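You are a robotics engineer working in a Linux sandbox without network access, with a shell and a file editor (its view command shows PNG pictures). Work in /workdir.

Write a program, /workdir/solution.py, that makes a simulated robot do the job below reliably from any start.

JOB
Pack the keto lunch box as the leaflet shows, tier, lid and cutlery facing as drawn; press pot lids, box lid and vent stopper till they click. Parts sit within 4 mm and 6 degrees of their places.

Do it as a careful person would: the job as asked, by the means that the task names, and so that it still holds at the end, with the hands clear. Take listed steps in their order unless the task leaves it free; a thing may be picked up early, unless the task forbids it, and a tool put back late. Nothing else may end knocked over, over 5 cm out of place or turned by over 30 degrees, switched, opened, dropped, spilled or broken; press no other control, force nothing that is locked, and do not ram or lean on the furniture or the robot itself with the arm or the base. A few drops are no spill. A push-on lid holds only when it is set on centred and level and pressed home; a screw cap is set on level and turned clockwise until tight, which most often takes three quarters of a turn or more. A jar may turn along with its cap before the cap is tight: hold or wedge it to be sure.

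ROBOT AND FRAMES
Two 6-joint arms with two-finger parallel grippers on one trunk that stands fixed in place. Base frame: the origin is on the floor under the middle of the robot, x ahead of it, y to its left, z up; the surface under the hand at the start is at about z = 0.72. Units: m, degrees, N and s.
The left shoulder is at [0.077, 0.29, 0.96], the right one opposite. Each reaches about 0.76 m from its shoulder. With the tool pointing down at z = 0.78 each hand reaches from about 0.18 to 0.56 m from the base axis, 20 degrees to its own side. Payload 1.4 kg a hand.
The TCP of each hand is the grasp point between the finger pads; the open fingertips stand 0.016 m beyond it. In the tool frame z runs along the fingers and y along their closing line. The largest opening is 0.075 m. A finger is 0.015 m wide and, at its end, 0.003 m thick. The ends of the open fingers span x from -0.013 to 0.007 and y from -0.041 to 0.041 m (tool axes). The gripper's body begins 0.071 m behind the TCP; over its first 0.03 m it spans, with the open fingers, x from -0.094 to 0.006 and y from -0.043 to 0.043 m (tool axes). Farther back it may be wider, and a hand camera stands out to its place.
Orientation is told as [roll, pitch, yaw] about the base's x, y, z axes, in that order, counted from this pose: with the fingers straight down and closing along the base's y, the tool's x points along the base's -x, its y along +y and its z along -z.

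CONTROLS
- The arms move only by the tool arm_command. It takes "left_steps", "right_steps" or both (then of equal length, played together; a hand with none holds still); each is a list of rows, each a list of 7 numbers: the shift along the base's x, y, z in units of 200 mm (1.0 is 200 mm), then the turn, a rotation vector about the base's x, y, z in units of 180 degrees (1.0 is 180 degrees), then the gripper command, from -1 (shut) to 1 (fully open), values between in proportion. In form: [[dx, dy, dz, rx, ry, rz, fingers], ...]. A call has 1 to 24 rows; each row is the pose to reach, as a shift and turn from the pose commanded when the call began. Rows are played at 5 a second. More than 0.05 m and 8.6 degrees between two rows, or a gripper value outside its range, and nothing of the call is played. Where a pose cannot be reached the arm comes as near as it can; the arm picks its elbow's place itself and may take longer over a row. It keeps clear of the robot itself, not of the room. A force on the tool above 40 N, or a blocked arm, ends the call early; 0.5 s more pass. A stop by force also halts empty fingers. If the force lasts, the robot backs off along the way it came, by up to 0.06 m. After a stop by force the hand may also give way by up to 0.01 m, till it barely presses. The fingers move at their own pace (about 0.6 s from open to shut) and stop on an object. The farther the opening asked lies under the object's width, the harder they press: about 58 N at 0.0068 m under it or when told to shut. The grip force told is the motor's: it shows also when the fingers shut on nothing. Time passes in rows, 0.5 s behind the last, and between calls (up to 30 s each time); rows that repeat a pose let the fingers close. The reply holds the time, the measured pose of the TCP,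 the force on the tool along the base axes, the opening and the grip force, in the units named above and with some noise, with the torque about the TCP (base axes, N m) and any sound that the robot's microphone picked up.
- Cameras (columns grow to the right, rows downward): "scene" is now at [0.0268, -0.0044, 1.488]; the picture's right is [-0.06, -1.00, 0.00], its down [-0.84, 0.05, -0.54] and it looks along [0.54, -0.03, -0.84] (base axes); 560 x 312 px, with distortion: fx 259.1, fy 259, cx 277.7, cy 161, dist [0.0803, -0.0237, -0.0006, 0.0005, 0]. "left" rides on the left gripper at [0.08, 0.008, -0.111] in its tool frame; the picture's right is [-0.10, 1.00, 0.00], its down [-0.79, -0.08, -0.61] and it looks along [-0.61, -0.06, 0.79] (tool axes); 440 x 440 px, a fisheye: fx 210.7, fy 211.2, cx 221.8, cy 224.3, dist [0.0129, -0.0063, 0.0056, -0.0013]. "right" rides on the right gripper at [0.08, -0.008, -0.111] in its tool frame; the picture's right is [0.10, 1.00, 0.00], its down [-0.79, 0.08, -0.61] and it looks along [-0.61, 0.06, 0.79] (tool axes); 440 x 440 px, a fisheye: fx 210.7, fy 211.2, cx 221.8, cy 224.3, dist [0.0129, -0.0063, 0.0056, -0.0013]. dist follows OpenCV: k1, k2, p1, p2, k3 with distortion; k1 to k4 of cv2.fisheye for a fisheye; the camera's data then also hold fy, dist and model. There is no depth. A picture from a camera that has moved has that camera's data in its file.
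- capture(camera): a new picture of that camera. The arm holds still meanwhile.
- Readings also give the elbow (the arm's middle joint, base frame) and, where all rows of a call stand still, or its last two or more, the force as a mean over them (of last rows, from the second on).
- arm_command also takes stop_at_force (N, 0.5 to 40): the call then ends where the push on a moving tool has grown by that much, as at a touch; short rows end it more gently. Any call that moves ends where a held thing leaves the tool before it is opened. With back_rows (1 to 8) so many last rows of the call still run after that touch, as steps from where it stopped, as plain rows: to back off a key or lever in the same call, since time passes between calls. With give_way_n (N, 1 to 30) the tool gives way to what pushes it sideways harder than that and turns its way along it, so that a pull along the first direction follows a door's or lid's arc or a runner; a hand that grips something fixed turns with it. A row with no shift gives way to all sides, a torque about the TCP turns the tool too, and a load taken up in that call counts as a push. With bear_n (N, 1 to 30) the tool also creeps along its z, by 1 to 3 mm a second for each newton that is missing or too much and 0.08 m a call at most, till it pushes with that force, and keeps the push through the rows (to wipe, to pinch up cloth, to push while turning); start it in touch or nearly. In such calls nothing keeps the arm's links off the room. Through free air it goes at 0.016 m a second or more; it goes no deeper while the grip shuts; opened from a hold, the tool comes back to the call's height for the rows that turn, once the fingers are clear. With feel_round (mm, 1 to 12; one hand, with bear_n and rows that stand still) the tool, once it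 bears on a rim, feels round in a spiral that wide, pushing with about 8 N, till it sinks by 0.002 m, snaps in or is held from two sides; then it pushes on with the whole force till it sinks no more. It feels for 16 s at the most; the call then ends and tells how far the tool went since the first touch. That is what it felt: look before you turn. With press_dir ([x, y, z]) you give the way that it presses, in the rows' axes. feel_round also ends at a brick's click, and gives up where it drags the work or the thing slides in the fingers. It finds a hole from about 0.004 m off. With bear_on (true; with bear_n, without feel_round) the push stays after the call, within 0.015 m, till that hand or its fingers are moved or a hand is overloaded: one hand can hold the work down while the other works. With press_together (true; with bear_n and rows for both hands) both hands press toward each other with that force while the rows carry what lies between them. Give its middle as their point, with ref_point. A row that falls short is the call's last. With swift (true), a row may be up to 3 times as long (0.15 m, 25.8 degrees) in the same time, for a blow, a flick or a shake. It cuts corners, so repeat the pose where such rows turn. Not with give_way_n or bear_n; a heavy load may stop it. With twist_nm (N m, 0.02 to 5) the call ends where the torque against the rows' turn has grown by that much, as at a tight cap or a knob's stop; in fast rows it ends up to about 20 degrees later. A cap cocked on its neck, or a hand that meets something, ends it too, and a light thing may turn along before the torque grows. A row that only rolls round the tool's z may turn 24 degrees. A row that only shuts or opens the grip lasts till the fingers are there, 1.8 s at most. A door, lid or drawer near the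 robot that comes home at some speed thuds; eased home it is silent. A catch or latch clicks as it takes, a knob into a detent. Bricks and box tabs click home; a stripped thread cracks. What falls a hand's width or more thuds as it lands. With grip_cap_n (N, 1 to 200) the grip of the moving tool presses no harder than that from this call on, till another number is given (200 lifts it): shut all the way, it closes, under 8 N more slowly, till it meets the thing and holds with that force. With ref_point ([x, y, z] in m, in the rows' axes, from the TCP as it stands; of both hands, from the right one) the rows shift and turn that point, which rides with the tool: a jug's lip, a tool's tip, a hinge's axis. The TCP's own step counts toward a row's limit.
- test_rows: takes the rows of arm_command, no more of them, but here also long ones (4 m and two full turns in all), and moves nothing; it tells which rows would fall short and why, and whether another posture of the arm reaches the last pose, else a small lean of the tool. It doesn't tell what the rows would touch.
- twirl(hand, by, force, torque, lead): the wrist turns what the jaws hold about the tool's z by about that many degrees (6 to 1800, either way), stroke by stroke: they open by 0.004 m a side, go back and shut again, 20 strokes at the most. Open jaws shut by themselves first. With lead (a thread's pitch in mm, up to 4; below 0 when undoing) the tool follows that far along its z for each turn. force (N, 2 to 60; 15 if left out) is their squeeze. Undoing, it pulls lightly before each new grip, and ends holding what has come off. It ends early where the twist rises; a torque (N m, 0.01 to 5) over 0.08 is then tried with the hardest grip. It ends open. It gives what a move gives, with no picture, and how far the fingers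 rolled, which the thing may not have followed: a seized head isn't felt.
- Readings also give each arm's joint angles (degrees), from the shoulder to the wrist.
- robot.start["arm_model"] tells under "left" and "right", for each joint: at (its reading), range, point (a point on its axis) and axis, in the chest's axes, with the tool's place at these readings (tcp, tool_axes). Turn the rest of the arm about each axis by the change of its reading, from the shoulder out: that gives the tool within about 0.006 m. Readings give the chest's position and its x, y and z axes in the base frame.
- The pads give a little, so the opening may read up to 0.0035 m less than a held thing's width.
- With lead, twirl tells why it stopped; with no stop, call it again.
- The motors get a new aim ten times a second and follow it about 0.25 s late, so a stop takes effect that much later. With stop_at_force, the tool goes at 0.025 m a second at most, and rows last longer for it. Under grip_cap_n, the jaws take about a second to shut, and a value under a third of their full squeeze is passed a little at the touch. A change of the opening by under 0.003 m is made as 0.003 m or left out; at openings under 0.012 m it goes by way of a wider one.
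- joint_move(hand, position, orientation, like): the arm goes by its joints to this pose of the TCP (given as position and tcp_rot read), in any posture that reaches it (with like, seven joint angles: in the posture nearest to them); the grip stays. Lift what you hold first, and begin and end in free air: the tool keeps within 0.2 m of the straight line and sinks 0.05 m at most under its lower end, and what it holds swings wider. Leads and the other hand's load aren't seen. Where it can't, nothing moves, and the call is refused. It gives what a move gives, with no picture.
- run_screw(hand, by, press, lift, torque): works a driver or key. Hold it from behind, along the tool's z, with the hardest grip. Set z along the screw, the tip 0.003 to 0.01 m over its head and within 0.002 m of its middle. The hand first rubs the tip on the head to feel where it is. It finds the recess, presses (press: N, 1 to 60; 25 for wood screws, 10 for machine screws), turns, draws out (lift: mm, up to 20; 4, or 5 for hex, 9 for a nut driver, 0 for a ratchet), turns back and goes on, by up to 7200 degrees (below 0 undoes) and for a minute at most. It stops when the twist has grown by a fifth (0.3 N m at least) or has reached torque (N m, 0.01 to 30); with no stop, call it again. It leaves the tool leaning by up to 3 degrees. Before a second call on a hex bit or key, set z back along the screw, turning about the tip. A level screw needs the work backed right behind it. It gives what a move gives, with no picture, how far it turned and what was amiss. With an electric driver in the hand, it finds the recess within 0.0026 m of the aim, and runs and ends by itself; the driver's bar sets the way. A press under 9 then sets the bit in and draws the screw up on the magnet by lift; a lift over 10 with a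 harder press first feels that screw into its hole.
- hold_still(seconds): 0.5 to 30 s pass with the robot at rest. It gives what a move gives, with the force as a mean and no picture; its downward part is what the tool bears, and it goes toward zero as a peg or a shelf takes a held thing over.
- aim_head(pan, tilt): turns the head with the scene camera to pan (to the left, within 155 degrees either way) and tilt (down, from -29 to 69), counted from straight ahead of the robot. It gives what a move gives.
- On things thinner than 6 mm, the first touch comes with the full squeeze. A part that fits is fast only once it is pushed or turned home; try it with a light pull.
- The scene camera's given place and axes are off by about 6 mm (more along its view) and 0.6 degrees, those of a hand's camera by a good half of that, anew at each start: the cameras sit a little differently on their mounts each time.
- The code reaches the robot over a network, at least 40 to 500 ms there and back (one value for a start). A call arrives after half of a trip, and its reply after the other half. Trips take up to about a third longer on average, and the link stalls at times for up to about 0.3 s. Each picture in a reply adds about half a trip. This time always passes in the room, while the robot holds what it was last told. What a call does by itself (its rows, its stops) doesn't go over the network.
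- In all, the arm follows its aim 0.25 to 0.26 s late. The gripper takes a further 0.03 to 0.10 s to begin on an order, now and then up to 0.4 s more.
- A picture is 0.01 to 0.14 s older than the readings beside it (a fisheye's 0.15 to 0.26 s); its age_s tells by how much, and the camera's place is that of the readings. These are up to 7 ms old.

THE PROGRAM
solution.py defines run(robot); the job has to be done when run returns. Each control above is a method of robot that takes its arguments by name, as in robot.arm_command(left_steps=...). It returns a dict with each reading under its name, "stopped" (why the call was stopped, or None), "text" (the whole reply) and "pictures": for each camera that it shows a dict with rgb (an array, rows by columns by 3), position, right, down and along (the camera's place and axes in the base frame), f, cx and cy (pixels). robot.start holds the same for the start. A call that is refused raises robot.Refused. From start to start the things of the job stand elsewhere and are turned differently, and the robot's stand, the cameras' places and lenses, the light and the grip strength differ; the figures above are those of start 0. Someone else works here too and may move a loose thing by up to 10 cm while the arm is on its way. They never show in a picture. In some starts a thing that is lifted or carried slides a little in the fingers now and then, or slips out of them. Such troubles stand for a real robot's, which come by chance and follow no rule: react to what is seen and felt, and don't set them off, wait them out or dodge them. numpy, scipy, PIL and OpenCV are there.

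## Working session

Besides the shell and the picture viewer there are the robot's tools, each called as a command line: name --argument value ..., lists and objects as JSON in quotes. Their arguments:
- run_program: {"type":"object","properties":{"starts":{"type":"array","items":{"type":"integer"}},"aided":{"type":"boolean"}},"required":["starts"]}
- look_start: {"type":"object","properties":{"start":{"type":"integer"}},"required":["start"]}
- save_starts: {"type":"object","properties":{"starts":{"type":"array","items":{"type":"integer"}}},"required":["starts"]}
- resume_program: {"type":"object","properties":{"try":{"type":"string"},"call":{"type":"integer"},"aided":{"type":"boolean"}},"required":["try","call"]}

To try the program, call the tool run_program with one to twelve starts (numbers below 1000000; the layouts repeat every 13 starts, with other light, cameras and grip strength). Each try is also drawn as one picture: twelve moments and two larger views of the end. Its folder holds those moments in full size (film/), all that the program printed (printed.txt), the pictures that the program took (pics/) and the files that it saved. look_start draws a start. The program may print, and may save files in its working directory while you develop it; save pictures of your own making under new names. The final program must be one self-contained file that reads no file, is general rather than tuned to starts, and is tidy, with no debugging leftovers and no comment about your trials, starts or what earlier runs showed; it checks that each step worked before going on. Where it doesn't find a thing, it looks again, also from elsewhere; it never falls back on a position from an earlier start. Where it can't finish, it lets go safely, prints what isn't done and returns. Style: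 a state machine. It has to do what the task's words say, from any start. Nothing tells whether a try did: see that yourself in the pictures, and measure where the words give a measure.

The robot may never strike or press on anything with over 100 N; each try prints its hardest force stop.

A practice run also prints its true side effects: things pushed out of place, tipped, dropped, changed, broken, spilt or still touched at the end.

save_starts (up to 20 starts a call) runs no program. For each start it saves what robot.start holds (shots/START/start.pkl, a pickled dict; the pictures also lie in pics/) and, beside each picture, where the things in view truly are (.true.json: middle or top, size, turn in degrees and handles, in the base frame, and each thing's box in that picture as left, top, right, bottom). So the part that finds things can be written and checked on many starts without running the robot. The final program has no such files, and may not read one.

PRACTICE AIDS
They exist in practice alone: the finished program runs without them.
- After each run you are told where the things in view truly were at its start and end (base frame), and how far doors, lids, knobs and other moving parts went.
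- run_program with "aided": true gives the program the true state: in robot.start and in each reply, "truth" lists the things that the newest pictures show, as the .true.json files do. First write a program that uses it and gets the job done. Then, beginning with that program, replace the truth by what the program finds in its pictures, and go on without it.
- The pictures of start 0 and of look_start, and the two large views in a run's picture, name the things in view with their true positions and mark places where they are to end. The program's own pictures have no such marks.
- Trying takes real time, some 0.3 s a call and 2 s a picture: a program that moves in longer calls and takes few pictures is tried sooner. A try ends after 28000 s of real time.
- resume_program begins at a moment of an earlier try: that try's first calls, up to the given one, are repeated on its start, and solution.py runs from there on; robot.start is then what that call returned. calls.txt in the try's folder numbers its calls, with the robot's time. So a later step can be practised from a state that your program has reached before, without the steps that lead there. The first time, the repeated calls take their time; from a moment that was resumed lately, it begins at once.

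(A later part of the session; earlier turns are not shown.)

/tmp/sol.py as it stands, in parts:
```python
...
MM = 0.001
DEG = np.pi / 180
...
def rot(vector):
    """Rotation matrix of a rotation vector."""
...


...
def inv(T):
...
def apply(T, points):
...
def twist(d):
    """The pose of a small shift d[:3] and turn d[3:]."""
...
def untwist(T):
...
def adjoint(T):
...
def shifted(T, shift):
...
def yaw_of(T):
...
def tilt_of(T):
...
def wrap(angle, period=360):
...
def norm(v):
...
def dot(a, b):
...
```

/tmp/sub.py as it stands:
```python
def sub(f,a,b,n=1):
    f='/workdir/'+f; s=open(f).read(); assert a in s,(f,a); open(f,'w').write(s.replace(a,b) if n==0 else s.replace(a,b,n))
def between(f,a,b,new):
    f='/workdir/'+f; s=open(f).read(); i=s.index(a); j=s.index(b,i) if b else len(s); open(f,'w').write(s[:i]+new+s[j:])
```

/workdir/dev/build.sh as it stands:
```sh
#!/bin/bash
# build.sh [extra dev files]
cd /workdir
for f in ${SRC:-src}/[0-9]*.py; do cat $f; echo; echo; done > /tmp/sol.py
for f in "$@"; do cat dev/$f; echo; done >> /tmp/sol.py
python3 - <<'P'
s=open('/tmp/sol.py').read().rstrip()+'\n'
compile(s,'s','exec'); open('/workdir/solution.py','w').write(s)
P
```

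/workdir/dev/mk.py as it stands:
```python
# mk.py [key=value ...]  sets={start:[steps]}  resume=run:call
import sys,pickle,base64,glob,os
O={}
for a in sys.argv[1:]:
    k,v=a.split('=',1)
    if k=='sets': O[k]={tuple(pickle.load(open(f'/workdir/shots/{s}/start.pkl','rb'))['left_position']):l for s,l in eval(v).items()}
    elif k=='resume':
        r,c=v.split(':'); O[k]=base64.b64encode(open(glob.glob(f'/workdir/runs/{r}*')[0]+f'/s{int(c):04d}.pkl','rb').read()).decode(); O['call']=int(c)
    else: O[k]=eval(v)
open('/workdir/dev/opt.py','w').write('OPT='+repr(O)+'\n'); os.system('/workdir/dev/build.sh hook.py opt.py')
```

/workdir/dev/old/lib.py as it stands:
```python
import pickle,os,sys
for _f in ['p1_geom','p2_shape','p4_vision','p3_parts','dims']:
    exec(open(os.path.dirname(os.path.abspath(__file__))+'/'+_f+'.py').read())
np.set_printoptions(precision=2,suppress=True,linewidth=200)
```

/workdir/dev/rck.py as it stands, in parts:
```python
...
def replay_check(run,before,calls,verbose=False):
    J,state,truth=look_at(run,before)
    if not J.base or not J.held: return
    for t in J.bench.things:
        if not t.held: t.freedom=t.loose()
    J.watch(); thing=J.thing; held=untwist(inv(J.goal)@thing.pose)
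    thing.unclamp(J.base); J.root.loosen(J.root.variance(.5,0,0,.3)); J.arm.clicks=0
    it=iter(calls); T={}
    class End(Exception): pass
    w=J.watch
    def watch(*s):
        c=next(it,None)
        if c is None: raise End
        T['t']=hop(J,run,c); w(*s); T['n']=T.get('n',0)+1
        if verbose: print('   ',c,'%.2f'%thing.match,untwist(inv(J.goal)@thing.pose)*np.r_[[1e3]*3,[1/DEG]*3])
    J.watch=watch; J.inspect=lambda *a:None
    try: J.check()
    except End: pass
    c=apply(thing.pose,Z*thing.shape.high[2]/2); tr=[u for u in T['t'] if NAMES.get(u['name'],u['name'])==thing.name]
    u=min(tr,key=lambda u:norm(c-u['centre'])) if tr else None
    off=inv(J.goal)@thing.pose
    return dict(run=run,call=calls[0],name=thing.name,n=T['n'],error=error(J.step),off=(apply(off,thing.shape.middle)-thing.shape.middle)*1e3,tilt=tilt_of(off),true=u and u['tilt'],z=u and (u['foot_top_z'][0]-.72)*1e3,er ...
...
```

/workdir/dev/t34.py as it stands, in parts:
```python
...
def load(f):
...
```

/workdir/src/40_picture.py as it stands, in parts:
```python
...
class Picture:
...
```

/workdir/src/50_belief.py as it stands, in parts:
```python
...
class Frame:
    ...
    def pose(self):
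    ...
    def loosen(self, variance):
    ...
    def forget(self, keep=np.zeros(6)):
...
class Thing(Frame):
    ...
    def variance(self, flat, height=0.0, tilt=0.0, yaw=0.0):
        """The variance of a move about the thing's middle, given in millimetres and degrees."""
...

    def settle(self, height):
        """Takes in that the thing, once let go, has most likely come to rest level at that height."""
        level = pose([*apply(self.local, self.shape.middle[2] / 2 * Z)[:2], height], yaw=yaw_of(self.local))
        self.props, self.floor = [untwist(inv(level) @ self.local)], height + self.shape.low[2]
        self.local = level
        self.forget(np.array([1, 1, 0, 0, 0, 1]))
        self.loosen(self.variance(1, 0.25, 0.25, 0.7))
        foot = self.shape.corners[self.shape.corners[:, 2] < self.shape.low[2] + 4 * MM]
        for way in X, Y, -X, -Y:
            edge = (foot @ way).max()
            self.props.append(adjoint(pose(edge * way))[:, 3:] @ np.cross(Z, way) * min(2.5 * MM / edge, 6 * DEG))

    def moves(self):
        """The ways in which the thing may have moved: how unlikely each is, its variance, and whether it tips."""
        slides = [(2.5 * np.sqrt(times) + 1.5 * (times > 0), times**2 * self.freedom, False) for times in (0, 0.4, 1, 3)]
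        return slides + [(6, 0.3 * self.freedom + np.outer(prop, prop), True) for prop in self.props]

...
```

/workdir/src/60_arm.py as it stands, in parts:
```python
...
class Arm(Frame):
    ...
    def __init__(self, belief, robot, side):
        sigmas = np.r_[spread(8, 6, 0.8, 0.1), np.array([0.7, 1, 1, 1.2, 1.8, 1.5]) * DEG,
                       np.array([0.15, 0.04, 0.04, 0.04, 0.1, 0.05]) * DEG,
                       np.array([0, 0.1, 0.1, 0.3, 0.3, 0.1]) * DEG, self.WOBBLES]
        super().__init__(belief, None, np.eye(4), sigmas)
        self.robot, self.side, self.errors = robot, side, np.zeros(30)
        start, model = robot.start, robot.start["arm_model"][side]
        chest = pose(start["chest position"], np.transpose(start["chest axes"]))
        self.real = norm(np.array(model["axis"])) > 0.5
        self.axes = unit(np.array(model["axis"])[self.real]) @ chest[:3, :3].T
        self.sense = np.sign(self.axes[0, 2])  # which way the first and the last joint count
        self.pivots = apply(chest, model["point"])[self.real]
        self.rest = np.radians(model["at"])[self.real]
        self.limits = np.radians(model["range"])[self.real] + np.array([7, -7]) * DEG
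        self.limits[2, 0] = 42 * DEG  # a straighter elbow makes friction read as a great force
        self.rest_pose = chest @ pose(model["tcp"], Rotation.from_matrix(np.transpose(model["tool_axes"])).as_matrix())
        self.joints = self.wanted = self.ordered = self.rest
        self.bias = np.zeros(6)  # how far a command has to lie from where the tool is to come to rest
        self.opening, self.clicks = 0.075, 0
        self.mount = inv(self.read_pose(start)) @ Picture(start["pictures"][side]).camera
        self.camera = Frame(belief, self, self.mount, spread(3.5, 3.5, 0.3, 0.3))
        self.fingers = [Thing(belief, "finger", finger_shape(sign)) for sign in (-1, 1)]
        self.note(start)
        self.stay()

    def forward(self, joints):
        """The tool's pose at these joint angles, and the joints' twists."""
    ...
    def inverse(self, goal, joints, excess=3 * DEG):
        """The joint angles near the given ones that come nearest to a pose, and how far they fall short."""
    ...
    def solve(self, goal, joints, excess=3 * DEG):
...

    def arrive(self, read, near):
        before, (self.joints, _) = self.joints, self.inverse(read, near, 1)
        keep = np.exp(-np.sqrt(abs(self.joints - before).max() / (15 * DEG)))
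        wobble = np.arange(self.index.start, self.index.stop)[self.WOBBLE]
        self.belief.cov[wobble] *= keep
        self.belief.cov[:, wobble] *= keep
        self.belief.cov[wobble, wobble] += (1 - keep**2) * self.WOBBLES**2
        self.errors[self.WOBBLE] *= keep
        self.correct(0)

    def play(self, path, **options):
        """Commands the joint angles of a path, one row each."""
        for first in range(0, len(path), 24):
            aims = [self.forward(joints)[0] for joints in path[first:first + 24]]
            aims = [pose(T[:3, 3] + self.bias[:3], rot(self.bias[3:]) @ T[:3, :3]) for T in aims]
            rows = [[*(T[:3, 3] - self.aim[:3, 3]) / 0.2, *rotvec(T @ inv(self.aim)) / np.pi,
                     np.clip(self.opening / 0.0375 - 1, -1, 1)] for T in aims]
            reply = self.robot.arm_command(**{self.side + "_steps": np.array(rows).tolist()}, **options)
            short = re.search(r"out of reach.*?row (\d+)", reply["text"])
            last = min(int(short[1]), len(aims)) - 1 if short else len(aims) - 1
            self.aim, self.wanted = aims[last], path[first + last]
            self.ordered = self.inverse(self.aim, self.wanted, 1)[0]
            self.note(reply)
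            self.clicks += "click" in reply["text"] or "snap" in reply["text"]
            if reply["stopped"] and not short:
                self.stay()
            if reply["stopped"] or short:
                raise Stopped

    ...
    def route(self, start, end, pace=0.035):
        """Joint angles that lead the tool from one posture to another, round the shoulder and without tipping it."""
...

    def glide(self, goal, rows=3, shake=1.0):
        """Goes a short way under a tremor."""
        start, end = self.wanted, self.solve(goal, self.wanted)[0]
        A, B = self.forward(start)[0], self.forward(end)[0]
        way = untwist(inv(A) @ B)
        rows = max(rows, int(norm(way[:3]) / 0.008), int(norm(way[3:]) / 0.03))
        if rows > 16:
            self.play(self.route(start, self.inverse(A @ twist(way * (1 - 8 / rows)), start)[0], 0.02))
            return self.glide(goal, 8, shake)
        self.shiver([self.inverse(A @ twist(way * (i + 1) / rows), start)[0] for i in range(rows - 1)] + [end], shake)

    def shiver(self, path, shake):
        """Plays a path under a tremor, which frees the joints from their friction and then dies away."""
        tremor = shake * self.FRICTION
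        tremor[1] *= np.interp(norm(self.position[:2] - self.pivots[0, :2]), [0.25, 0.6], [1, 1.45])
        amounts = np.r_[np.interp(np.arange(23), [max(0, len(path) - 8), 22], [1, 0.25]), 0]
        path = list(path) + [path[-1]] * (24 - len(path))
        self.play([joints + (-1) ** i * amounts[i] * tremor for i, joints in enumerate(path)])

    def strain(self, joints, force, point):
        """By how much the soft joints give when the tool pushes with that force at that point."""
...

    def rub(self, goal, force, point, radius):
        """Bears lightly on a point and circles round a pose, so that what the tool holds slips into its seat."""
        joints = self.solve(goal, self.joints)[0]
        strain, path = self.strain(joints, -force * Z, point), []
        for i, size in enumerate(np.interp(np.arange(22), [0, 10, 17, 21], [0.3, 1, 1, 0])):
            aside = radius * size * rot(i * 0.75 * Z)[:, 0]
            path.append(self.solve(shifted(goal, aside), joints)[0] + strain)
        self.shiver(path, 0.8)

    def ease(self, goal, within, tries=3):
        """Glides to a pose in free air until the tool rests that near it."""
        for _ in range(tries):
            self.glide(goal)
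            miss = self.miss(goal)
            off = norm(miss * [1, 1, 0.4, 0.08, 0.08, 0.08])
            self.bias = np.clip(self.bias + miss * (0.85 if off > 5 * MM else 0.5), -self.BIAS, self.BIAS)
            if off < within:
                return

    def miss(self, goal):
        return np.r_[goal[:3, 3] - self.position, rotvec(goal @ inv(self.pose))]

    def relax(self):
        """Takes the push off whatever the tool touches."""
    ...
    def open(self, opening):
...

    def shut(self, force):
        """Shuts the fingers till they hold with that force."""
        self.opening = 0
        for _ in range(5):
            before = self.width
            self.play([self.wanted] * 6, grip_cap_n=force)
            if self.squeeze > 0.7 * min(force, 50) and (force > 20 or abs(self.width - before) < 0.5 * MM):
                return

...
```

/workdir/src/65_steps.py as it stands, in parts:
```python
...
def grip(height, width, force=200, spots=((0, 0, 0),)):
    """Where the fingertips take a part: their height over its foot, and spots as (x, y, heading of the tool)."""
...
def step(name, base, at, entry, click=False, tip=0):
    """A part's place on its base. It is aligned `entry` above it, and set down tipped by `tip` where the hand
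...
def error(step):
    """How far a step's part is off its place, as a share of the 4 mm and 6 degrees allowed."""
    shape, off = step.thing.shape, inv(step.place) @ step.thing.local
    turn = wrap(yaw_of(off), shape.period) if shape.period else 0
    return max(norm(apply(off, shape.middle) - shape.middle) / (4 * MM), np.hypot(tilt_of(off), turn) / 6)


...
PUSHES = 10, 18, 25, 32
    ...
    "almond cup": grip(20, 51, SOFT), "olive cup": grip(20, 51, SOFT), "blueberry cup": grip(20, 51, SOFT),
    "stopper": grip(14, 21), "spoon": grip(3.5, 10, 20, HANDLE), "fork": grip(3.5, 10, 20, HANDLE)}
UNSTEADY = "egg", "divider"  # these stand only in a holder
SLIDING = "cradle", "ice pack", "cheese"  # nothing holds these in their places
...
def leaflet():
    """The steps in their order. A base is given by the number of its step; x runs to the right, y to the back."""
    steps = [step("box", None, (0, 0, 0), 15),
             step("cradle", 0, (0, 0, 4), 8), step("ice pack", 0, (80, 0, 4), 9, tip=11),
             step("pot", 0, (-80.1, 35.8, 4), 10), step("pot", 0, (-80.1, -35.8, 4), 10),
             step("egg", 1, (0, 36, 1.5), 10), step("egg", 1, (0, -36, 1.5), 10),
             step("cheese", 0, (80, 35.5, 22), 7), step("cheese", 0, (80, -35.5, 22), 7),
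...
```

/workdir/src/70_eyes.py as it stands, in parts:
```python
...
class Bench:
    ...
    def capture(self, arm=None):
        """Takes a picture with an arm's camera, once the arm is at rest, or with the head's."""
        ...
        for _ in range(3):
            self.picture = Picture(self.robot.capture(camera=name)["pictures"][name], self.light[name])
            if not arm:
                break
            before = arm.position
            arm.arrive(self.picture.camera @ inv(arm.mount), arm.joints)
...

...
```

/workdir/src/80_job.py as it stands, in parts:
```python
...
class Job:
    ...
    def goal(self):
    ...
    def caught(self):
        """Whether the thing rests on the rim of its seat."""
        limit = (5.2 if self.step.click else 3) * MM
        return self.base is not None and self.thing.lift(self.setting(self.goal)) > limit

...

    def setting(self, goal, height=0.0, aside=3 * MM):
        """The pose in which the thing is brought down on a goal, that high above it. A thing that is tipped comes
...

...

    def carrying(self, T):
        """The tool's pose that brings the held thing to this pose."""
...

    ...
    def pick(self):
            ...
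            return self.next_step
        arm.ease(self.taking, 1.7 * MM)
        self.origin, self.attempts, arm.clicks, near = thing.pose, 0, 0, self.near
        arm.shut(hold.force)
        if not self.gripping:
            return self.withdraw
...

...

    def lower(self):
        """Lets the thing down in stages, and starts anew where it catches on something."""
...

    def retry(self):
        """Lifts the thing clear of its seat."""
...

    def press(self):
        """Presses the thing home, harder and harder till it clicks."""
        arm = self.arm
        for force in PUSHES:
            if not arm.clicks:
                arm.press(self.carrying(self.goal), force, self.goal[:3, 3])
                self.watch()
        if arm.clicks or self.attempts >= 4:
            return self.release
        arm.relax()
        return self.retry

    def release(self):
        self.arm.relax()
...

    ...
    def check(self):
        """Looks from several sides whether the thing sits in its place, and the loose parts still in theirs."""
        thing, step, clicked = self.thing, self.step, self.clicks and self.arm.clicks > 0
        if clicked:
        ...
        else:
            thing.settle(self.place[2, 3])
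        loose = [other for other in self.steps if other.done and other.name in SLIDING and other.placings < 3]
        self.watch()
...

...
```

```bash
cd /workdir/dev && for a in "37 491 498" "36 864 871" "26 214 221" "35 307 313" "29 554 560"; do set -- $a; echo == $a; ./lg.sh 023_start$1 $2 $3 g | cut -c1-170 | grep -v "^carry\|^approach"; done
```

```text
== 37 491 498
 look #491 cam[0 0.4 0.3] | almond cup 72 0.79 d[0.1 0.1 0][0 0 0] | err[-3. -3.7 0.5] tilt 0.5/0
pick 14 almond cup #491 t=1541
 glide #492 miss [-0.8 -0.2 -1.6][0.1 0.4 -0.1] bias [0 0 0][0 0 0] F [-9.7, 6.4, 0.1]
 look #493 cam[-0.6 -0.4 0] | almond cup 70 0.59 d[0.1 0 0][0 0 0] | err[-2.9 -3.6 0.6] tilt 0.4/0
 glide #494 miss [3. -4. 5.6][-0.4 -0.8 -0.1] bias [-0.4 -0.1 -0.8][0.1 0.2 -0.1] F [-7.4, 4.0, 0.3]
 glide #495 miss [-1. 2.2 -2.9][0.3 0.4 0.1] bias [2.2 -3.5 4.][-0.3 -0.5 -0.1] F [-6.7, 3.2, -0.3]
 glide #496 miss [-2.9 3.2 -5.3][0.2 0.8 0.1] bias [1.7 -2.3 2.5][-0.1 -0.3 -0.1] F [6.9, -3.6, -0.1]
 #497 {'grip_cap_n': 5} [] w 0.0503 g 8.5 F [-3.9, 2.1, 0.0]
 #498 {'grip_cap_n': 5} [] w 0.0503 g 8.2 F [-1.7, 0.2, -0.3]
== 36 864 871
 look #864 cam[0.9 1.4 0.6] | blueberry cup 67 0.86 d0 | err[-0.7 -15.3 -1.2] tilt 1.0/0
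pick 16 blueberry cup #864 t=2741
 glide #865 miss [-0.4 -1.7 1.1][0.1 -0.2 -0.1] bias [0 0 0][0 0 0] F [3.3, -0.7, 1.0]
 look #866 cam[0.1 -0.3 0] | blueberry cup 67 0.48 d0 | err[-0.7 -15.3 -1.2] tilt 1.0/0
 glide #867 miss [0.2 -1.7 0.7][0 0 -0.1] bias [-0.2 -0.9 0.6][0 -0.1 -0.1] F [-0.1, 0.0, 0.5]
 glide #868 miss [0.3 -1.8 1.3][-0.2 -0.3 -0.3] bias [-0.1 -1.7 0.9][0 -0.1 -0.1] F [-13.0, 6.0, 1.0]
 glide #869 miss [1.3 -0.3 5.1][0 -0.2 0.3] bias [0 -2.6 1.5][-0.1 -0.2 -0.3] F [7.1, -2.7, -1.4]
 #870 {'grip_cap_n': 5} [] w 0.0502 g 12.8 F [-1.0, 0.7, -0.8]
 #871 {'grip_cap_n': 5} [] w 0.0505 g 6.4 F [0.4, -0.4, -0.3]
== 26 214 221
 look #214 cam[0.6 -0.5 0.1] | cheese 56 0.90 d0 | err[5.3 -2.3 0.1] tilt 0.2/0
pick 7 cheese #214 t=624
 glide #215 miss [1. 0.9 0.7][-0.1 0 0] bias [0 0 0][0 0 0] F [-1.0, 0.2, 0.0]
 look #216 cam[0.1 0.5 -0.4] | cheese 56 0.85 d0 | err[5.3 -2.3 0.1] tilt 0.3/0
 glide #217 miss [1.6 0.5 3.3][-0.1 -0.4 0.3] bias [0.5 0.5 0.3][-0.1 0 0] F [-3.4, 0.4, -1.0]
 glide #218 miss [3.2 0.2 2.3][0 -0.6 0.1] bias [1.3 0.7 2.][-0.1 -0.2 0.2] F [-3.4, 0.0, -0.2]
 glide #219 miss [-2.5 -0.6 -3.9][0.1 0.3 0] bias [2.9 0.8 3.2][-0.1 -0.5 0.2] F [-5.9, 0.9, 0.2]
 #220 {'grip_cap_n': 5} [] w 0.0434 g 7.7 F [-0.3, -0.2, 0.8]
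 #221 {'grip_cap_n': 5} [] w 0.0434 g 7.4 F [0.0, -0.6, 0.1]
== 35 307 313
 look #307 cam[-0.5 -0.7 -0.3] | pot lid 58 0.93 d[0 0.1 0][0 0 0]
pick 9 pot lid #307 t=1025
 glide #308 miss [1.9 0.3 3.][0 -0.5 -0.2] bias [0 0 0][0 0 0] F [-6.7, 1.5, -0.5]
 look #309 cam[0.4 0.1 0.2] | pot lid 58 0.89 d0
 glide #310 miss [1.4 1.5 2.5][-0.1 -0.1 0.1] bias [0.9 0.2 1.5][0 -0.2 -0.1] F [-10.9, 1.5, 0.3]
 glide #311 miss [0.1 -1.7 2.][0.1 -0.2 -0.3] bias [1.6 0.9 2.8][-0.1 -0.3 0] F [2.6, -0.1, -1.2]
 glide #312 miss [-1.1 1.3 -3.5][0.1 0.2 0.1] bias [1.7 0 3.8][0 -0.4 -0.2] F [-4.6, 1.1, -1.3]
 #313 {'grip_cap_n': 32} [] w 0.0482 g 28.3 F [0.0, -0.1, -0.2]
== 29 554 560
 look #554 cam[0.1 -0.1 0.1] | almond cup 54 0.73 d[-0.5 0 1.1][0 0 0] | err[8.2 -2. 3.3] tilt 0.0/0
pick 14 almond cup #554 t=1688
 glide #555 miss [-0.6 -0.3 -0.6][0 0 0.2] bias [0 0 0][0 0 0] F [5.3, -2.0, 0.5]
 look #556 cam[-0.2 0.2 -0.1] | almond cup 70 0.47 d[0.6 0 -1.6][-0.1 0 0] | err[8.8 -2. 1.7] tilt 0.1/0
 glide #557 miss [2.4 1.2 0.7][-0.1 -0.3 0.4] bias [-0.3 -0.1 -0.3][0 0 0.1] F [-2.7, 0.9, 0.4]
 glide #558 miss [-1.4 2.6 -3.4][0.2 0.4 0] bias [0.9 0.4 0.1][0 -0.1 0.3] F [3.8, -0.4, -0.7]
 glide #559 miss [1. -2. 3.1][-0.3 -0.4 -0.1] bias [0.2 1.8 -1.6][0.1 0 0.3] F [-10.5, 7.1, 0.4]
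 #560 {'grip_cap_n': 5} [] w 0.0502 g 20.6 F [5.3, -3.1, 0.9]
```

```bash
cd /workdir && python3 - <<'E'
exec(open('/tmp/sub.py').read())
A='src/60_arm.py'; J='src/80_job.py'; S='src/65_steps.py'
sub(A,'''            self.clicks += "click" in reply["text"] or "snap" in reply["text"]
''','''            for sound in re.findall(r"\\b(click|snap|pop)\\b", reply["text"]):
                self.clicked = sound != "pop"
''')
sub(A,"self.opening, self.clicks = 0.075, 0","self.opening, self.clicked = 0.075, False")
between(A,'    def glide(self','    def shiver(','''    def glide(self, goal, rows=3, shake=1.0, strain=0.0):
        """Goes a short way under a tremor."""
        start, end = self.wanted, self.solve(goal, self.wanted)[0]
        A, B = self.forward(start)[0], self.forward(end)[0]
        way = untwist(inv(A) @ B)
        rows = max(rows, int(norm(way[:3]) / 0.008), int(norm(way[3:]) / 0.03))
        if rows > 16:
            self.play(self.route(start, self.inverse(A @ twist(way * (1 - 8 / rows)), start)[0], 0.02))
            return self.glide(goal, 8, shake, strain)
        path = [self.inverse(A @ twist(way * (i + 1) / rows), start)[0] for i in range(rows - 1)]
        self.shiver(path + [end + strain], shake)

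''')
sub(A,'''    def rub(self''','''    def land(self, goal, force, point, within):
        """Sets the load down with a light push, and again with a better aim where it comes to rest aside."""
        for again in True, True, False:
            self.glide(goal, 12, 0.8, self.strain(self.joints, -force * Z, point))
            miss = self.miss(goal)[:2]
            if norm(miss) < within or not again:
                return
            self.bias[:2] += 0.5 * miss.clip(-3 * MM, 3 * MM)
            self.glide(shifted(goal, 7 * MM * Z), 6, 0.8)

    def rub(self''')
between(A,'    def ease(self','    def miss(','''    def ease(self, goal, within, tries=3):
        """Glides to a pose in free air until the tool rests about that near it."""
        for slack in 1 + np.arange(tries) / 6:
            self.glide(goal)
            miss = self.miss(goal)
            off = norm(miss * [1, 1, 0.4, 0.08, 0.08, 0.08])
            self.bias = np.clip(self.bias + miss * (0.85 if off > 7 * MM else 0.5), -self.BIAS, self.BIAS)
            if off < within * slack:
                return

''')
sub(A,'''    def shut(self, force):
        """Shuts the fingers till they hold with that force."""
        self.opening = 0
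''','''    def shut(self, force, width):
        """Shuts the fingers till they hold a thing of that width with that force."""
        self.opening = max(0, width - 9 * MM) if force > 50 else 0
''')
sub(S,'"stopper": grip(14, 21)','"stopper": grip(17, 21)')
sub(S,'9, tip=11','9, tip=9')
sub(S,', 74)',', 80)',0)
sub(S,'''    turn = wrap(yaw_of(off), shape.period) if shape.period else 0
    return max(norm(apply(off, shape.middle) - shape.middle) / (4 * MM), np.hypot(tilt_of(off), turn) / 6)''','''    turn = wrap(yaw_of(off), shape.period) if shape.period else 0
    shift = np.maximum(apply(off, shape.middle) - shape.middle, [-1, -1, 0])
    return max(norm(shift) / (4 * MM), np.hypot(tilt_of(off), turn) / 6)''')
sub(J,'''        limit = (5.2 if self.step.click else 3) * MM
''','''        limit = 5.2 * MM if self.step.click else max(3 * MM, 0.14 * self.entry)
''')
between(J,'    def setting(self','    def carrying(','''    def setting(self, goal, height=0.0):
        """The pose in which the thing is brought down on a goal, that high above it."""
        if self.relaying or not self.step.tip:
            return shifted(goal, height * Z)
        outward = np.sign(dot(goal[:3, 0], self.base.pose[:3, 0]))
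        edge = outward * self.thing.shape.low[0] * X
        tipped = pose(edge + outward * MM * X, rot(-outward * self.step.tip * DEG * Y)) @ pose(-edge)
        return shifted(goal @ tipped, (height - 0.7 * MM) * Z)

    def fetching(self, T):
        """The pose for which the hand is set to take a thing that lies in this one."""
        return self.setting(T, -1 * MM) if self.near else T

''')
sub(J,'''        arm.ease(self.taking, 1.7 * MM)
        self.origin, self.attempts, arm.clicks, near = thing.pose, 0, 0, self.near
        arm.shut(hold.force)
''','''        arm.ease(self.taking, 1.7 * MM, 5)
        if norm(arm.miss(self.taking)[:3]) > 9 * MM:
            return self.withdraw
        self.origin, self.attempts, arm.clicked, near = thing.pose, 0, False, self.near
        arm.shut(hold.force, hold.width)
''')
between(J,'    def lower(self):','    def retry(','''    def descend(self):
        """Lets the thing down in stages, as far as it goes."""
        arm, thing = self.arm, self.thing
        for height in np.arange(self.proud - 0.012, 0.008, -0.012):
            arm.glide(self.carrying(self.setting(self.goal, height)), 12, 0.8)
            if self.proud > height + 6 * MM:
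                return
        fine = self.base and thing.shape.reach < 0.1 and not self.clicks
        arm.land(self.carrying(self.setting(self.goal)), 0 if self.clicks else 1.5, thing.position,
                 1.2 * MM if fine else np.inf)

    def lower(self):
        """Brings the thing down into its seat, and starts anew where it catches on something."""
        self.attempts += 1
        self.descend()
        self.watch()
        if self.caught:
            self.arm.rub(self.carrying(self.setting(self.goal, self.proud)), 2, self.thing.position, 5 * MM)
            self.descend()
            self.watch()
        if self.caught and self.attempts < (2 if self.clicks else 4) and not self.arm.clicked:
            return self.retry
        return self.press if self.clicks else self.release

''')
between(J,'        for force in PUSHES:','    def release(','''        for force in PUSHES:
            if not arm.clicked:
                arm.press(self.carrying(self.goal), force, self.goal[:3, 3])
                self.watch()
        arm.relax()
        return self.release if arm.clicked or self.attempts >= 2 else self.retry

''')
sub(J,"self.clicks and self.arm.clicks > 0","self.clicks and self.arm.clicked")
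sub(J,'''            thing.settle(self.place[2, 3])
''','''            thing.settle(self.place[2, 3], thing.name not in SLIDING)
''')
B='src/50_belief.py'
between(B,'    def settle(self','    def moves(','''    def settle(self, height, may_tip):
        """Takes in that the thing, once let go, has most likely come to rest level at that height."""
        level = pose([*apply(self.local, self.shape.middle[2] / 2 * Z)[:2], height], yaw=yaw_of(self.local))
        foot = self.shape.corners[self.shape.corners[:, 2] < self.shape.low[2] + 4 * MM]
        props = [untwist(inv(level) @ self.local)]
        for way in X, Y, -X, -Y:
            edge = (foot @ way).max()
            props.append(adjoint(pose(edge * way))[:, 3:] @ np.cross(Z, way) * min(2.5 * MM / edge, 6 * DEG))
        self.local, self.props, self.floor = level, props if may_tip else [], height + self.shape.low[2]
        self.forget(np.array([1, 1, 0, 0, 0, 1]))
        self.loosen(self.variance(1, 0.25, 0.25, 0.7))

''')
sub('dev/rck.py','J.arm.clicks=0','J.arm.clicked=False')
E
grep -n "clicks\b" src/*.py dev/mock.py dev/hook.py; cat dev/mock.py | head -70; cat dev/plans.py
```

```text
src/80_job.py:36:    def clicks(self):
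src/80_job.py:154:        leans, liked, push = (range(-8, 9, 4), -4, PUSHES[-1]) if self.clicks else (range(-8, 49, 4), 4, 0)
src/80_job.py:316:        fine = self.base and thing.shape.reach < 0.1 and not self.clicks
src/80_job.py:317:        arm.land(self.carrying(self.setting(self.goal)), 0 if self.clicks else 1.5, thing.position,
src/80_job.py:329:        if self.caught and self.attempts < (2 if self.clicks else 4) and not self.arm.clicked:
src/80_job.py:331:        return self.press if self.clicks else self.release
src/80_job.py:339:        """Presses the thing home, harder and harder till it clicks."""
src/80_job.py:365:        thing, step, clicked = self.thing, self.step, self.clicks and self.arm.clicked
dev/mock.py:19:Arm.play=play; Arm.press=lambda s,*a:setattr(s,'clicks',1)
"""kinematic mock: python3 mock.py layouts... [v]"""
from lib import *
V='v' in sys.argv
Job.done=property(lambda J:next((i for i,s in enumerate(J.steps) if not s.done),21))
def skip(J): s=J.steps[J.done]; s.done=True; s.placings=3
def play(self,path,**o):
    J=self.job; J.calls+=(len(path)+23)//24; J.rows+=len(path)
    for q in path:
        self.wanted=self.ordered=self.joints=q; self.correct(0); T=self.pose
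        lee=self.leeway(q); J.worst['lee']=min(J.worst.get('lee',1),lee)
        J.worst['lim']=min(J.worst.get('lim',9),np.minimum(q-self.limits[:,0],self.limits[:,1]-q).min()/DEG/1e3)
        if len(path)!=24 or q is path[-1]:
            r=J.bench.room(apply(T,np.vstack(hand_points(self.width))),[J.thing]); J.worst['room']=min(J.worst.get('room',1),r)
            if r<-.0005 and 'w' in sys.argv: print('   ',J.state,round(r*1e3,1),T[:3,3]*1e3,self.width,[t.name for t in J.bench.known if t is not J.thing and J.bench.room(apply(T,np.vstack(hand_points(self.width))),[u for u in J.bench.known if u is not t])<0])
            if J.held and J.state in('carry',):
                if J.thing.position[2]>.76: J.worst['load']=min(J.worst.get('load',1),J.bench.room(apply(J.thing.pose,J.thing.shape.edges[::3,:3]),[J.thing])); J.worst['tilt']=min(J.worst.get('tilt',0),-tilt_of(J.thing.pose)/1e3)
    w=GRIPS[J.thing.name].width if J.thing else 0
    self.width=max(self.opening,w); self.squeeze=99; self.reply={**self.reply,self.side+'_force':[0,0,40]}
Arm.play=play; Arm.press=lambda s,*a:setattr(s,'clicks',1)
def look(self,arm,*s,**k):
    self.job.calls+=1; self.job.pics+=1
    for t in self.things: t.shown,t.match=99,1
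Bench.look=look; Bench.face=lambda *a:None
_sh=Arm.shut
def make(i):
    J=Job(start_of(i)); J.bench.job=J; J.calls=J.rows=J.pics=0; J.worst={}
    W=true_world(i)
    for t in J.bench.things:
        k=next(k for k,(n,T) in enumerate(W) if n==t.name); t.put(None,W.pop(k)[1],np.zeros(6)); t.known=True
    for a in J.bench.arms.values(): a.job=J; a.move(J.PARKS[a.side])
    return J
if __name__=='__main__':
  for i in [int(a) for a in sys.argv[1:] if a.isdigit()]:
    J=make(i); state=J.next_step; t0=time.time(); line=''
    if 'up' in sys.argv: only=[0]+list(range(13,21))
    elif 'low' in sys.argv: only=range(7)
    else: only=range(21)
    while state:
        J.state=state.__name__
        while J.state=='next_step' and J.done<21 and J.done not in only: skip(J)
        if J.state=='seek': print(i,'NO PLAN',J.done,J.thing.name); J.thing.known=True; skip(J); state=J.next_step; continue
        state=state()
        if J.state=='plan' and state==J.approach:
            T=J.thing.pose@J.grasp; U=J.setting(J.goal)@J.grasp; a=J.arm; J.worst={}
            line='%2d %2d %-13s %s lean %3.0f g(%4.0f %4.0f) yaw %4.0f>%4.0f j6 %4.0f>%4.0f'%(i,J.done,J.thing.name,a.side[0],np.degrees(np.arcsin(-T[2,0])),*apply(J.grasp,PINCH)[:2]*1e3,wrap(yaw_of(T)+180),wrap(yaw_of(U)+180),a.posture(T)[5]/DEG,a.posture(U)[5]/DEG)+(' at %s'%(J.goal[:2,3]*1e3).round() if not J.base else '')
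        if J.state=='check':
            w={k:round(v*1e3) for k,v in J.worst.items()}
            if V or w['room']<1 or w['lee']<8 or w.get('load',9)<3: print(line,' '.join(f'{k} {v}' for k,v in w.items()))
    print(i,'calls',J.calls,'pics',J.pics,'rows',J.rows,'cpu %.0f'%(time.time()-t0))
"""planner only: python3 plans.py x y layouts..."""
from mock import *
Job.STATION=np.array([float(sys.argv[1]),float(sys.argv[2])])
only=eval(os.environ.get('ONLY','range(21)'))
for i in map(int,sys.argv[3:]):
    J=make(i); out=[]; J.state=''; J.use=lambda s:setattr(J,'arm',J.bench.arms[s])
    while J.done<21:
        J.next_step(); t=J.thing
        if J.done not in only and J.done>0:
            t.put(J.steps[J.step.base].thing,J.step.place,np.zeros(6)); skip(J); continue
        if J.plan()!=J.approach: out.append(f'{J.done} NO PLAN'); t.known=True; t.put(J.steps[J.step.base].thing,J.step.place,np.zeros(6)); skip(J); continue
        T=t.pose@J.grasp; U=J.setting(J.goal)@J.grasp; a=J.arm; w=GRIPS[t.name].width
        r=[J.bench.room(apply(P,np.vstack(hand_points(w,s))),[t])*1e3 for P,s in((T,J.spare),(U,GRIPS[t.name].release-w))]
        lim=[np.minimum(q-a.limits[:,0],a.limits[:,1]-q).min()/DEG for q in(a.posture(T),a.posture(U))]
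        out.append('%d%s%s l%.0f h%.0f r%.0f/%.0f j%.0f/%.0f b%.0f'%(J.done,t.name[:3],'>'*J.relaying+'L'*(a.side=='left'),np.degrees(np.arcsin(dot(T[:3,2],unit(-T[:3,0]*[1,1,0])))),wrap(yaw_of(U)+180),*r,*lim,a.leeway(a.posture(U))*1e3))
        t.put(J.base,J.place,np.zeros(6))
        if not J.relaying or J.step.tries>3: skip(J)
    print(i,(J.root.position[:2]*1e3).round(),' | '.join(out))
```

```bash
cd /workdir && python3 - <<'E'
exec(open('/tmp/sub.py').read())
A='src/60_arm.py'
sub(A,'''            for sound in re.findall(r"\\b(click|snap|pop)\\b", reply["text"]):
                self.clicked = sound != "pop"
''','''            self.listen(reply)
''')
sub(A,'''    def arrive(self''','''    def listen(self, reply):
        """Notes whether a part has clicked home and not come off again."""
        for sound in re.findall(r"\\b(click|snap|pop)\\b", reply.get("text", "")):
            self.clicked = sound != "pop"

    def arrive(self''')
sub('src/70_eyes.py','''            self.picture = Picture(self.robot.capture(camera=name)["pictures"][name], self.light[name])
            if not arm:
                break
''','''            reply = self.robot.capture(camera=name)
            self.picture = Picture(reply["pictures"][name], self.light[name])
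            if not arm:
                break
            arm.listen(reply)
''')
sub('dev/mock.py',"setattr(s,'clicks',1)","setattr(s,'clicked',True)")
E
cd dev; (timeout 550 python3 mock.py 8 v > /tmp/a0 2>&1 & ONLY="[0,1,2]" timeout 550 python3 plans.py .335 -.38 0 1 2 3 4 5 6 7 9 10 11 12 > /tmp/a1 2>&1; wait); cat /tmp/a0 /tmp/a1
```

```text
 8  0 box           r lean  24 g( 121    0) yaw    0>   0 j6   13> -44 at [ 299. -400.] lee 77 lim 2 room 50 load 33 tilt 0
 8  1 cradle        r lean   4 g(   0    0) yaw    3> -90 j6   -2>  60 lee 48 lim 28 room 22 load 25 tilt 0
 8  2 ice pack      r lean   8 g(   0    0) yaw  -87>   1 j6   62> -32 lee 19 lim 28 room 3 load 23 tilt -9
 8  2 ice pack      r lean   8 g(   0    0) yaw    0>   1 j6  -35> -32 lee 15 lim 34 room 1
 8  1 cradle        r lean   4 g(   0    0) yaw  -90> -90 j6   60>  61 lee 73 lim 31 room 21
 8  3 pot           r lean  -8 g(   0    0) yaw  -87>-120 j6   67> 102 lee 77 lim 1 room 8 load 25 tilt 0
 8  3 pot           r lean  -8 g(   0    0) yaw -120>-120 j6  101> 102 lee 77 lim 8 room 4
 8  4 pot           r lean  -0 g(   0    0) yaw -117> -50 j6   91>  37 lee 13 lim 3 room 6 load 25 tilt 0
 8  5 egg           r lean  16 g(  -0    0) yaw    3>   0 j6   -6> -20 lee 30 lim 31 room 5 load 50 tilt 0
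 8  5 egg           r lean  16 g(  -0    0) yaw    0>   0 j6  -20> -20 lee 28 lim 30 room 4
 8  5 egg           r lean  16 g(  -0    0) yaw    0>   0 j6  -20> -20 lee 28 lim 30 room 4
 8  6 egg           r lean  -8 g(  -0   -0) yaw  -57>   0 j6   56> -20 lee 13 lim 3 room 2 load 50 tilt 0
 8  7 cheese        r lean  24 g(   0    0) yaw    3> -10 j6   -5> -24 lee 19 lim 19 room 1 load 29 tilt 0
 8  7 cheese        r lean  36 g(  -0    0) yaw  -50> -60 j6   17>  28 lee 35 lim 18 room -1
 8  7 cheese        r lean  36 g(   0   -0) yaw  -50> -60 j6   17>  28 lee 34 lim 18 room -1
may not be home: cheese
 8  8 cheese        r lean  -8 g(   0    0) yaw -107>  30 j6  106> -58 lee 64 lim 4 room 3 load 29 tilt -1
 8  9 pot lid       r lean  20 g(   0    0) yaw   -7>  60 j6   -3>  -6 at [310.  40.] lee 64 lim 0 room 10 load 29 tilt 0
 8  9 pot lid       r lean  -0 g(   0    0) yaw   60>   0 j6   -5>  -3 lee 60 lim 19 room 3 load 26 tilt 0
 8 10 pot lid       r lean  28 g(   0    0) yaw  -17>  60 j6   -1>  -6 at [310.  40.] lee 58 lim 11 room 13 load 29 tilt 0
 8 10 pot lid       r lean  -4 g(   0    0) yaw   50> -70 j6    3>  52 lee 37 lim 12 room 3 load 25 tilt 0
 8 11 divider       r lean   8 g(   0   -0) yaw   90>   0 j6  -50> -13 lee 11 lim 6 room 5 load 26 tilt 0
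 8 12 divider       r lean  24 g( -25    0) yaw   90>   0 j6  -52> -29 lee 9 lim 3 room 10 load 26 tilt 0
 8 12 divider       r lean   0 g(   0    0) yaw    0>   0 j6  -26> -26 lee 24 lim 32 room 3
 8 13 tier          l lean   8 g(   0   76) yaw   -1> -90 j6    2> -46 at [274.  40.] lee 145 lim 6 room 20 load 41 tilt 0
 8 13 tier          r lean   4 g(   0   76) yaw   90>  90 j6  -38>-102 lee 118 lim 5 room 8 load 26 tilt 0
 8 14 almond cup    r lean   4 g(   0    0) yaw    3> -50 j6  -35>  40 lee 61 lim 0 room 12 load 26 tilt 0
 8 15 olive cup     r lean  20 g(  -0   -0) yaw  -27> -20 j6   -2>  -2 lee 34 lim 1 room 10 load 26 tilt 0
 8 15 olive cup     r lean   4 g(  -0    0) yaw  -30> -20 j6    7>  -2 lee 61 lim 29 room 11
 8 16 blueberry cup r lean  36 g(   0   -0) yaw  -27> -80 j6    1>  48 lee 73 lim 2 room 8 load 26 tilt 0
 8 16 blueberry cup r lean   4 g(  -0    0) yaw  -90>  60 j6   49> -90 lee 73 lim 20 room 6
 8 17 lid           l lean   8 g(   0    0) yaw   -1> -90 j6  -11> -37 at [274.  40.] lee 89 lim 1 room 50 load 50 tilt 0
 8 17 lid           r lean  -4 g(   0    0) yaw   90>  90 j6  -28> -99 lee 85 lim 5 room 16 load 26 tilt 0
 8 18 stopper       r lean  -4 g(   0    0) yaw   20> -40 j6    2>   1 lee 114 lim 0 room 4 load 33 tilt 0
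 8 19 spoon         r lean   4 g( -12    0) yaw   90>  90 j6  -56>-100 lee 139 lim 10 room 1 load 34 tilt 0
 8 20 fork          r lean  -0 g( -12    0) yaw   90>  90 j6  -40>-101 lee 101 lim 1 room 2 load 28 tilt 0
8 calls 1002 pics 323 rows 11623 cpu 112
0 [ 335. -380.] 0box l24 h0 r37/50 j12/39 b59 | 1cra l4 h-90 r32/24 j37/40 b137 | 2ice l8 h1 r8/4 j39/43 b50
1 [ 335. -380.] 0box l24 h0 r37/50 j12/39 b59 | 1cra l4 h-90 r32/24 j37/40 b137 | 2ice l8 h1 r8/4 j39/43 b51
2 [ 335. -380.] 0box l24 h0 r37/50 j13/39 b59 | 1cra l4 h-90 r32/24 j37/40 b137 | 2ice l8 h1 r8/4 j39/43 b50
3 [ 335. -380.] 0box l24 h0 r37/50 j13/39 b59 | 1cra l4 h-90 r32/24 j37/40 b137 | 2ice l8 h1 r8/4 j39/43 b50
4 [ 331. -380.] 0box l24 h0 r43/50 j13/38 b59 | 1cra l4 h-90 r32/24 j39/39 b133 | 2ice l8 h1 r4/4 j40/42 b46
5 [ 335. -380.] 0box l24 h0 r37/50 j12/39 b59 | 1cra l4 h-90 r32/24 j37/40 b137 | 2ice l8 h1 r8/4 j39/43 b50
6 [ 335. -380.] 0box l24 h0 r42/50 j13/39 b59 | 1cra l4 h-90 r32/24 j38/40 b137 | 2ice l8 h1 r1/4 j40/43 b51
7 [ 335. -380.] 0box l24 h0 r37/50 j13/39 b59 | 1cra l4 h-90 r32/24 j37/40 b137 | 2ice l8 h1 r8/4 j39/43 b50
9 [ 323. -380.] 0box l24 h0 r50/50 j13/37 b59 | 1cra l4 h-90 r32/24 j40/37 b125 | 2ice l8 h1 r4/4 j41/40 b39
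10 [ 335. -380.] 0box l24 h0 r37/50 j13/39 b59 | 1cra l4 h-90 r32/24 j37/40 b137 | 2ice l8 h1 r8/4 j39/43 b50
11 [ 335. -380.] 0box l24 h0 r37/50 j12/39 b59 | 1cra l4 h-90 r32/24 j37/40 b137 | 2ice l8 h1 r8/4 j39/43 b50
12 [ 335. -380.] 0box l24 h0 r41/50 j13/39 b59 | 1cra l4 h-90 r32/24 j36/40 b137 | 2ice l8 h1 r11/4 j37/43 b51
```

```bash
cd /workdir/dev && sed -i "s/^Bench.look=look; /Arm.land=lambda s,g,*a:s.glide(g,12,.8)\nBench.look=look; /" mock.py && (timeout 550 python3 mock.py 8 > /tmp/a0 2>&1 & timeout 550 python3 mock.py 6 > /tmp/a1 2>&1; wait); cat /tmp/a0 /tmp/a1; ./lg.sh 021_start21 0 2000 | grep -n "left the tool" | head; grep -l "left the tool" ../runs/0*/log.txt; python3 sm.py 021 | cut -c1-420
```

```text
8 calls 640 pics 224 rows 6519 cpu 85
6 calls 640 pics 224 rows 6482 cpu 83
../runs/021_start13/log.txt
../runs/021_start18/log.txt
../runs/023_start37/log.txt
021_start13 0#15:. 1#38:. 2#63:. 3#93:. 4#123:. 5#150:. 6#178:. 7#204:. 8#232:. 9#261:. 9#283:apcAL~P(snap)rk 9#319:apcALPrk 9#357:apc!?w 9#372:S 9#386:S 9#400:S 9#414:S 9#428: finish park
021_start14 0#15:. 1#39:. 2#68:. 2#96: 2#96:S 2#98: 2#98:S 2#100: 2#100:S 2#102: 2#102: finish park
021_start17 0#15:. 1#41:. 2#65:. 2#97: 2#97:S 2#99: 2#99:S 2#101: 2#101:S 2#103: 2#103: finish park
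021_start18 0#15:. 1#40:. 2#64:apc!?w 2#83:S 2#85: 2#85:S 2#87:ap 2#91:apcA?cALrk 2#122:apcA?cALrk 2#155:apcAL~AL~AL~AL~r!cAL~r!cAL~r!cAL~r!cAL~r!cAL~r!cAL~r!cAL~r!cAL~r!cAL~r!cAL~r!cAL~r! finish put_back let_go park
021_start19 0#15:. 1#41:. 2#65:. 3#94:. 4#121:. 5#149:. 6#176:. 7#208:. 8#237:. 9#265:. 9#288:apcALP(snap)rk 9#325:apcALPrk 9#366:apcAL~Prk 9#407:apcAL~AL~AL~Prk 9#468:apcAL~AL~AL~AL~rk 9#525:apcALPrk 9#562:apcALPrk 9#598: finish park
021_start21 0#15:. 1#38:. 2#64:. 3#94:. 4#121:. 5#146:. 6#174:. 7#201:. 8#231:apcAL~rk 8#272: 8#272:S 8#285:S 8#299:S 8#313:S 8#327:S 8#341:S 8#355: finish park
021_start22 0#15:. 1#39:. 2#63:. 3#94:. 4#120:. 5#146:. 6#175:. 7#202:. 8#230:. 9#257:. 9#279:apcALP(snap)rk 9#312:apcALPrk 9#348:apcALPrk 9#384:apcALPrk 9#419:apcALPrk 9#457:apcALPrk 9#496:apcALPrk 9#531: finish park
021_start25 0#15:. 1#41:. 2#67:. 3#95:. 4#124:. 5#152:. 6#178:. 7#207:. 8#236:. 9#269:. 9#294:apcAL~Prk 9#331:apcALP(snap)rk 9#363:apcALPrk 9#400:apcALPrk 9#435:apcAL~AL~Prk 9#489:apcALPrk 9#524:apcALPrk 9#563: finish park
```

```bash
cd /workdir && ls runs/023_start26 | grep -v "^[los][0-9]" ; ls runs/023_start26/film; cat runs/023_start26/printed.txt | tail -5
```

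```text
calls.txt
film
film.png
log.txt
pics
printed.txt
solution.py
00_0s.png
01_61s.png
02_110s.png
03_168s.png
04_281s.png
05_459s.png
06_720s.png
07_951s.png
08_1179s.png
09_1383s.png
10_1709s.png
11_2060s.png
done 21 real 4064
```

View /workdir/runs/023_start26/film.png

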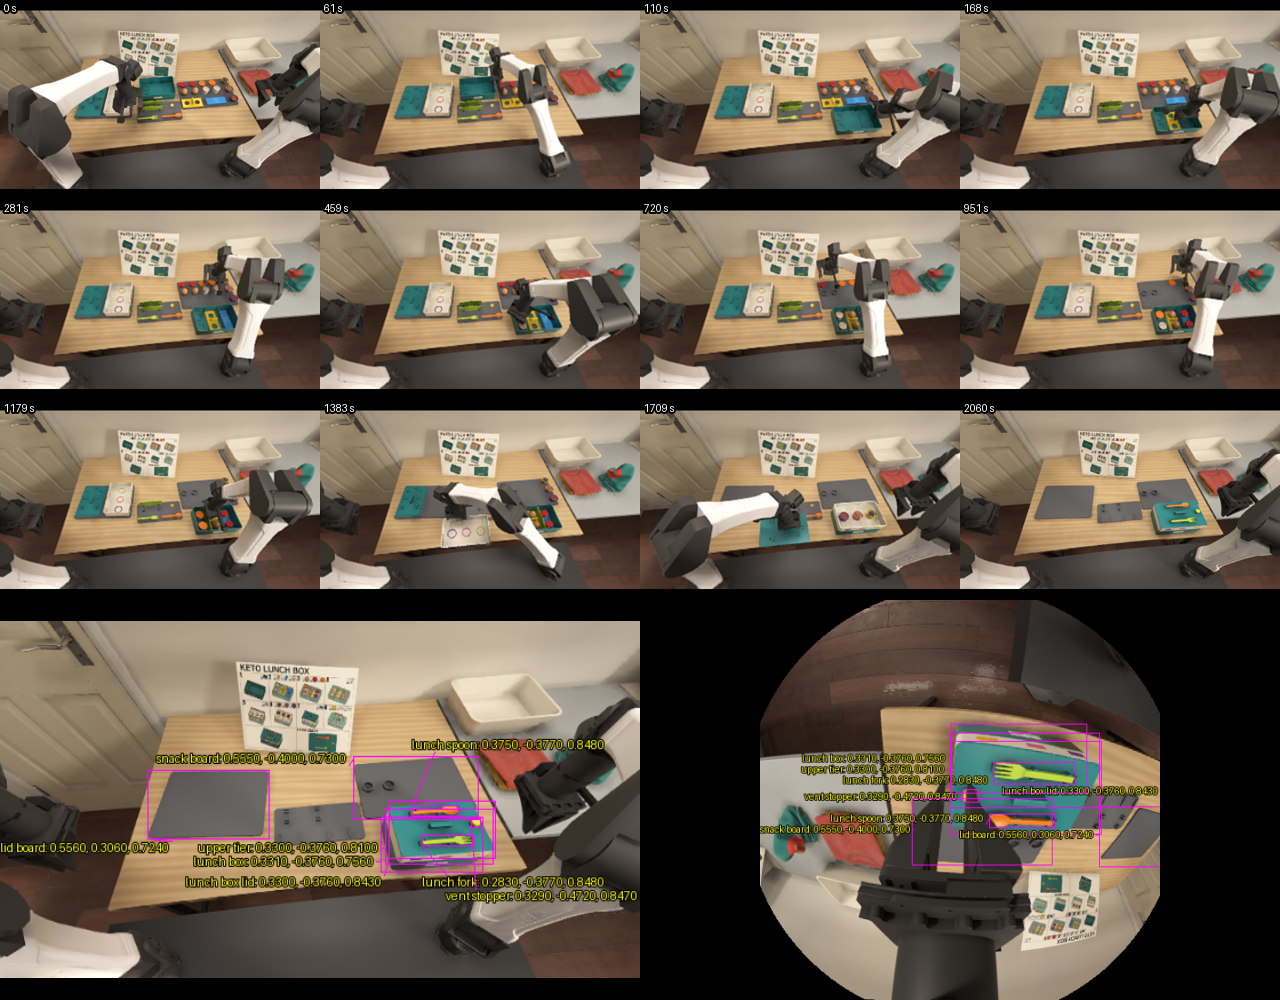

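```bash
cd /workdir && ls start0 start0/pics; cat start0/pics/000_scene.true.json 2>/dev/null | head -c 1500; python3 -c "
import json,glob
j=json.load(open('shots/0/pics/000_scene.true.json')); print(j.keys()); print({k:v for k,v in j.items() if k!='things'}); print(j['things'][0])"
```

```text
start0:
pics

start0/pics:
000_left.json
000_left.png
000_right.json
000_right.png
000_scene.json
000_scene.png
dict_keys(['time_s', 'things'])
{'time_s': 0.0}
{'name': 'upper tier', 'centre': [0.549, 0.213, 0.752], 'size': [0.246, 0.156, 0.048], 'yaw': -5.0, 'tilt': 0, 'foot_top_z': [0.728, 0.776], 'box': [171, 120, 233, 187]}
```

```bash
cd /workdir && cp -r src /tmp/src_bak7 && python3 dev/mk.py dump=1 skip=1 && python3 -c "import ast;ast.parse(open('solution.py').read())"
```

```text
(no output)
```

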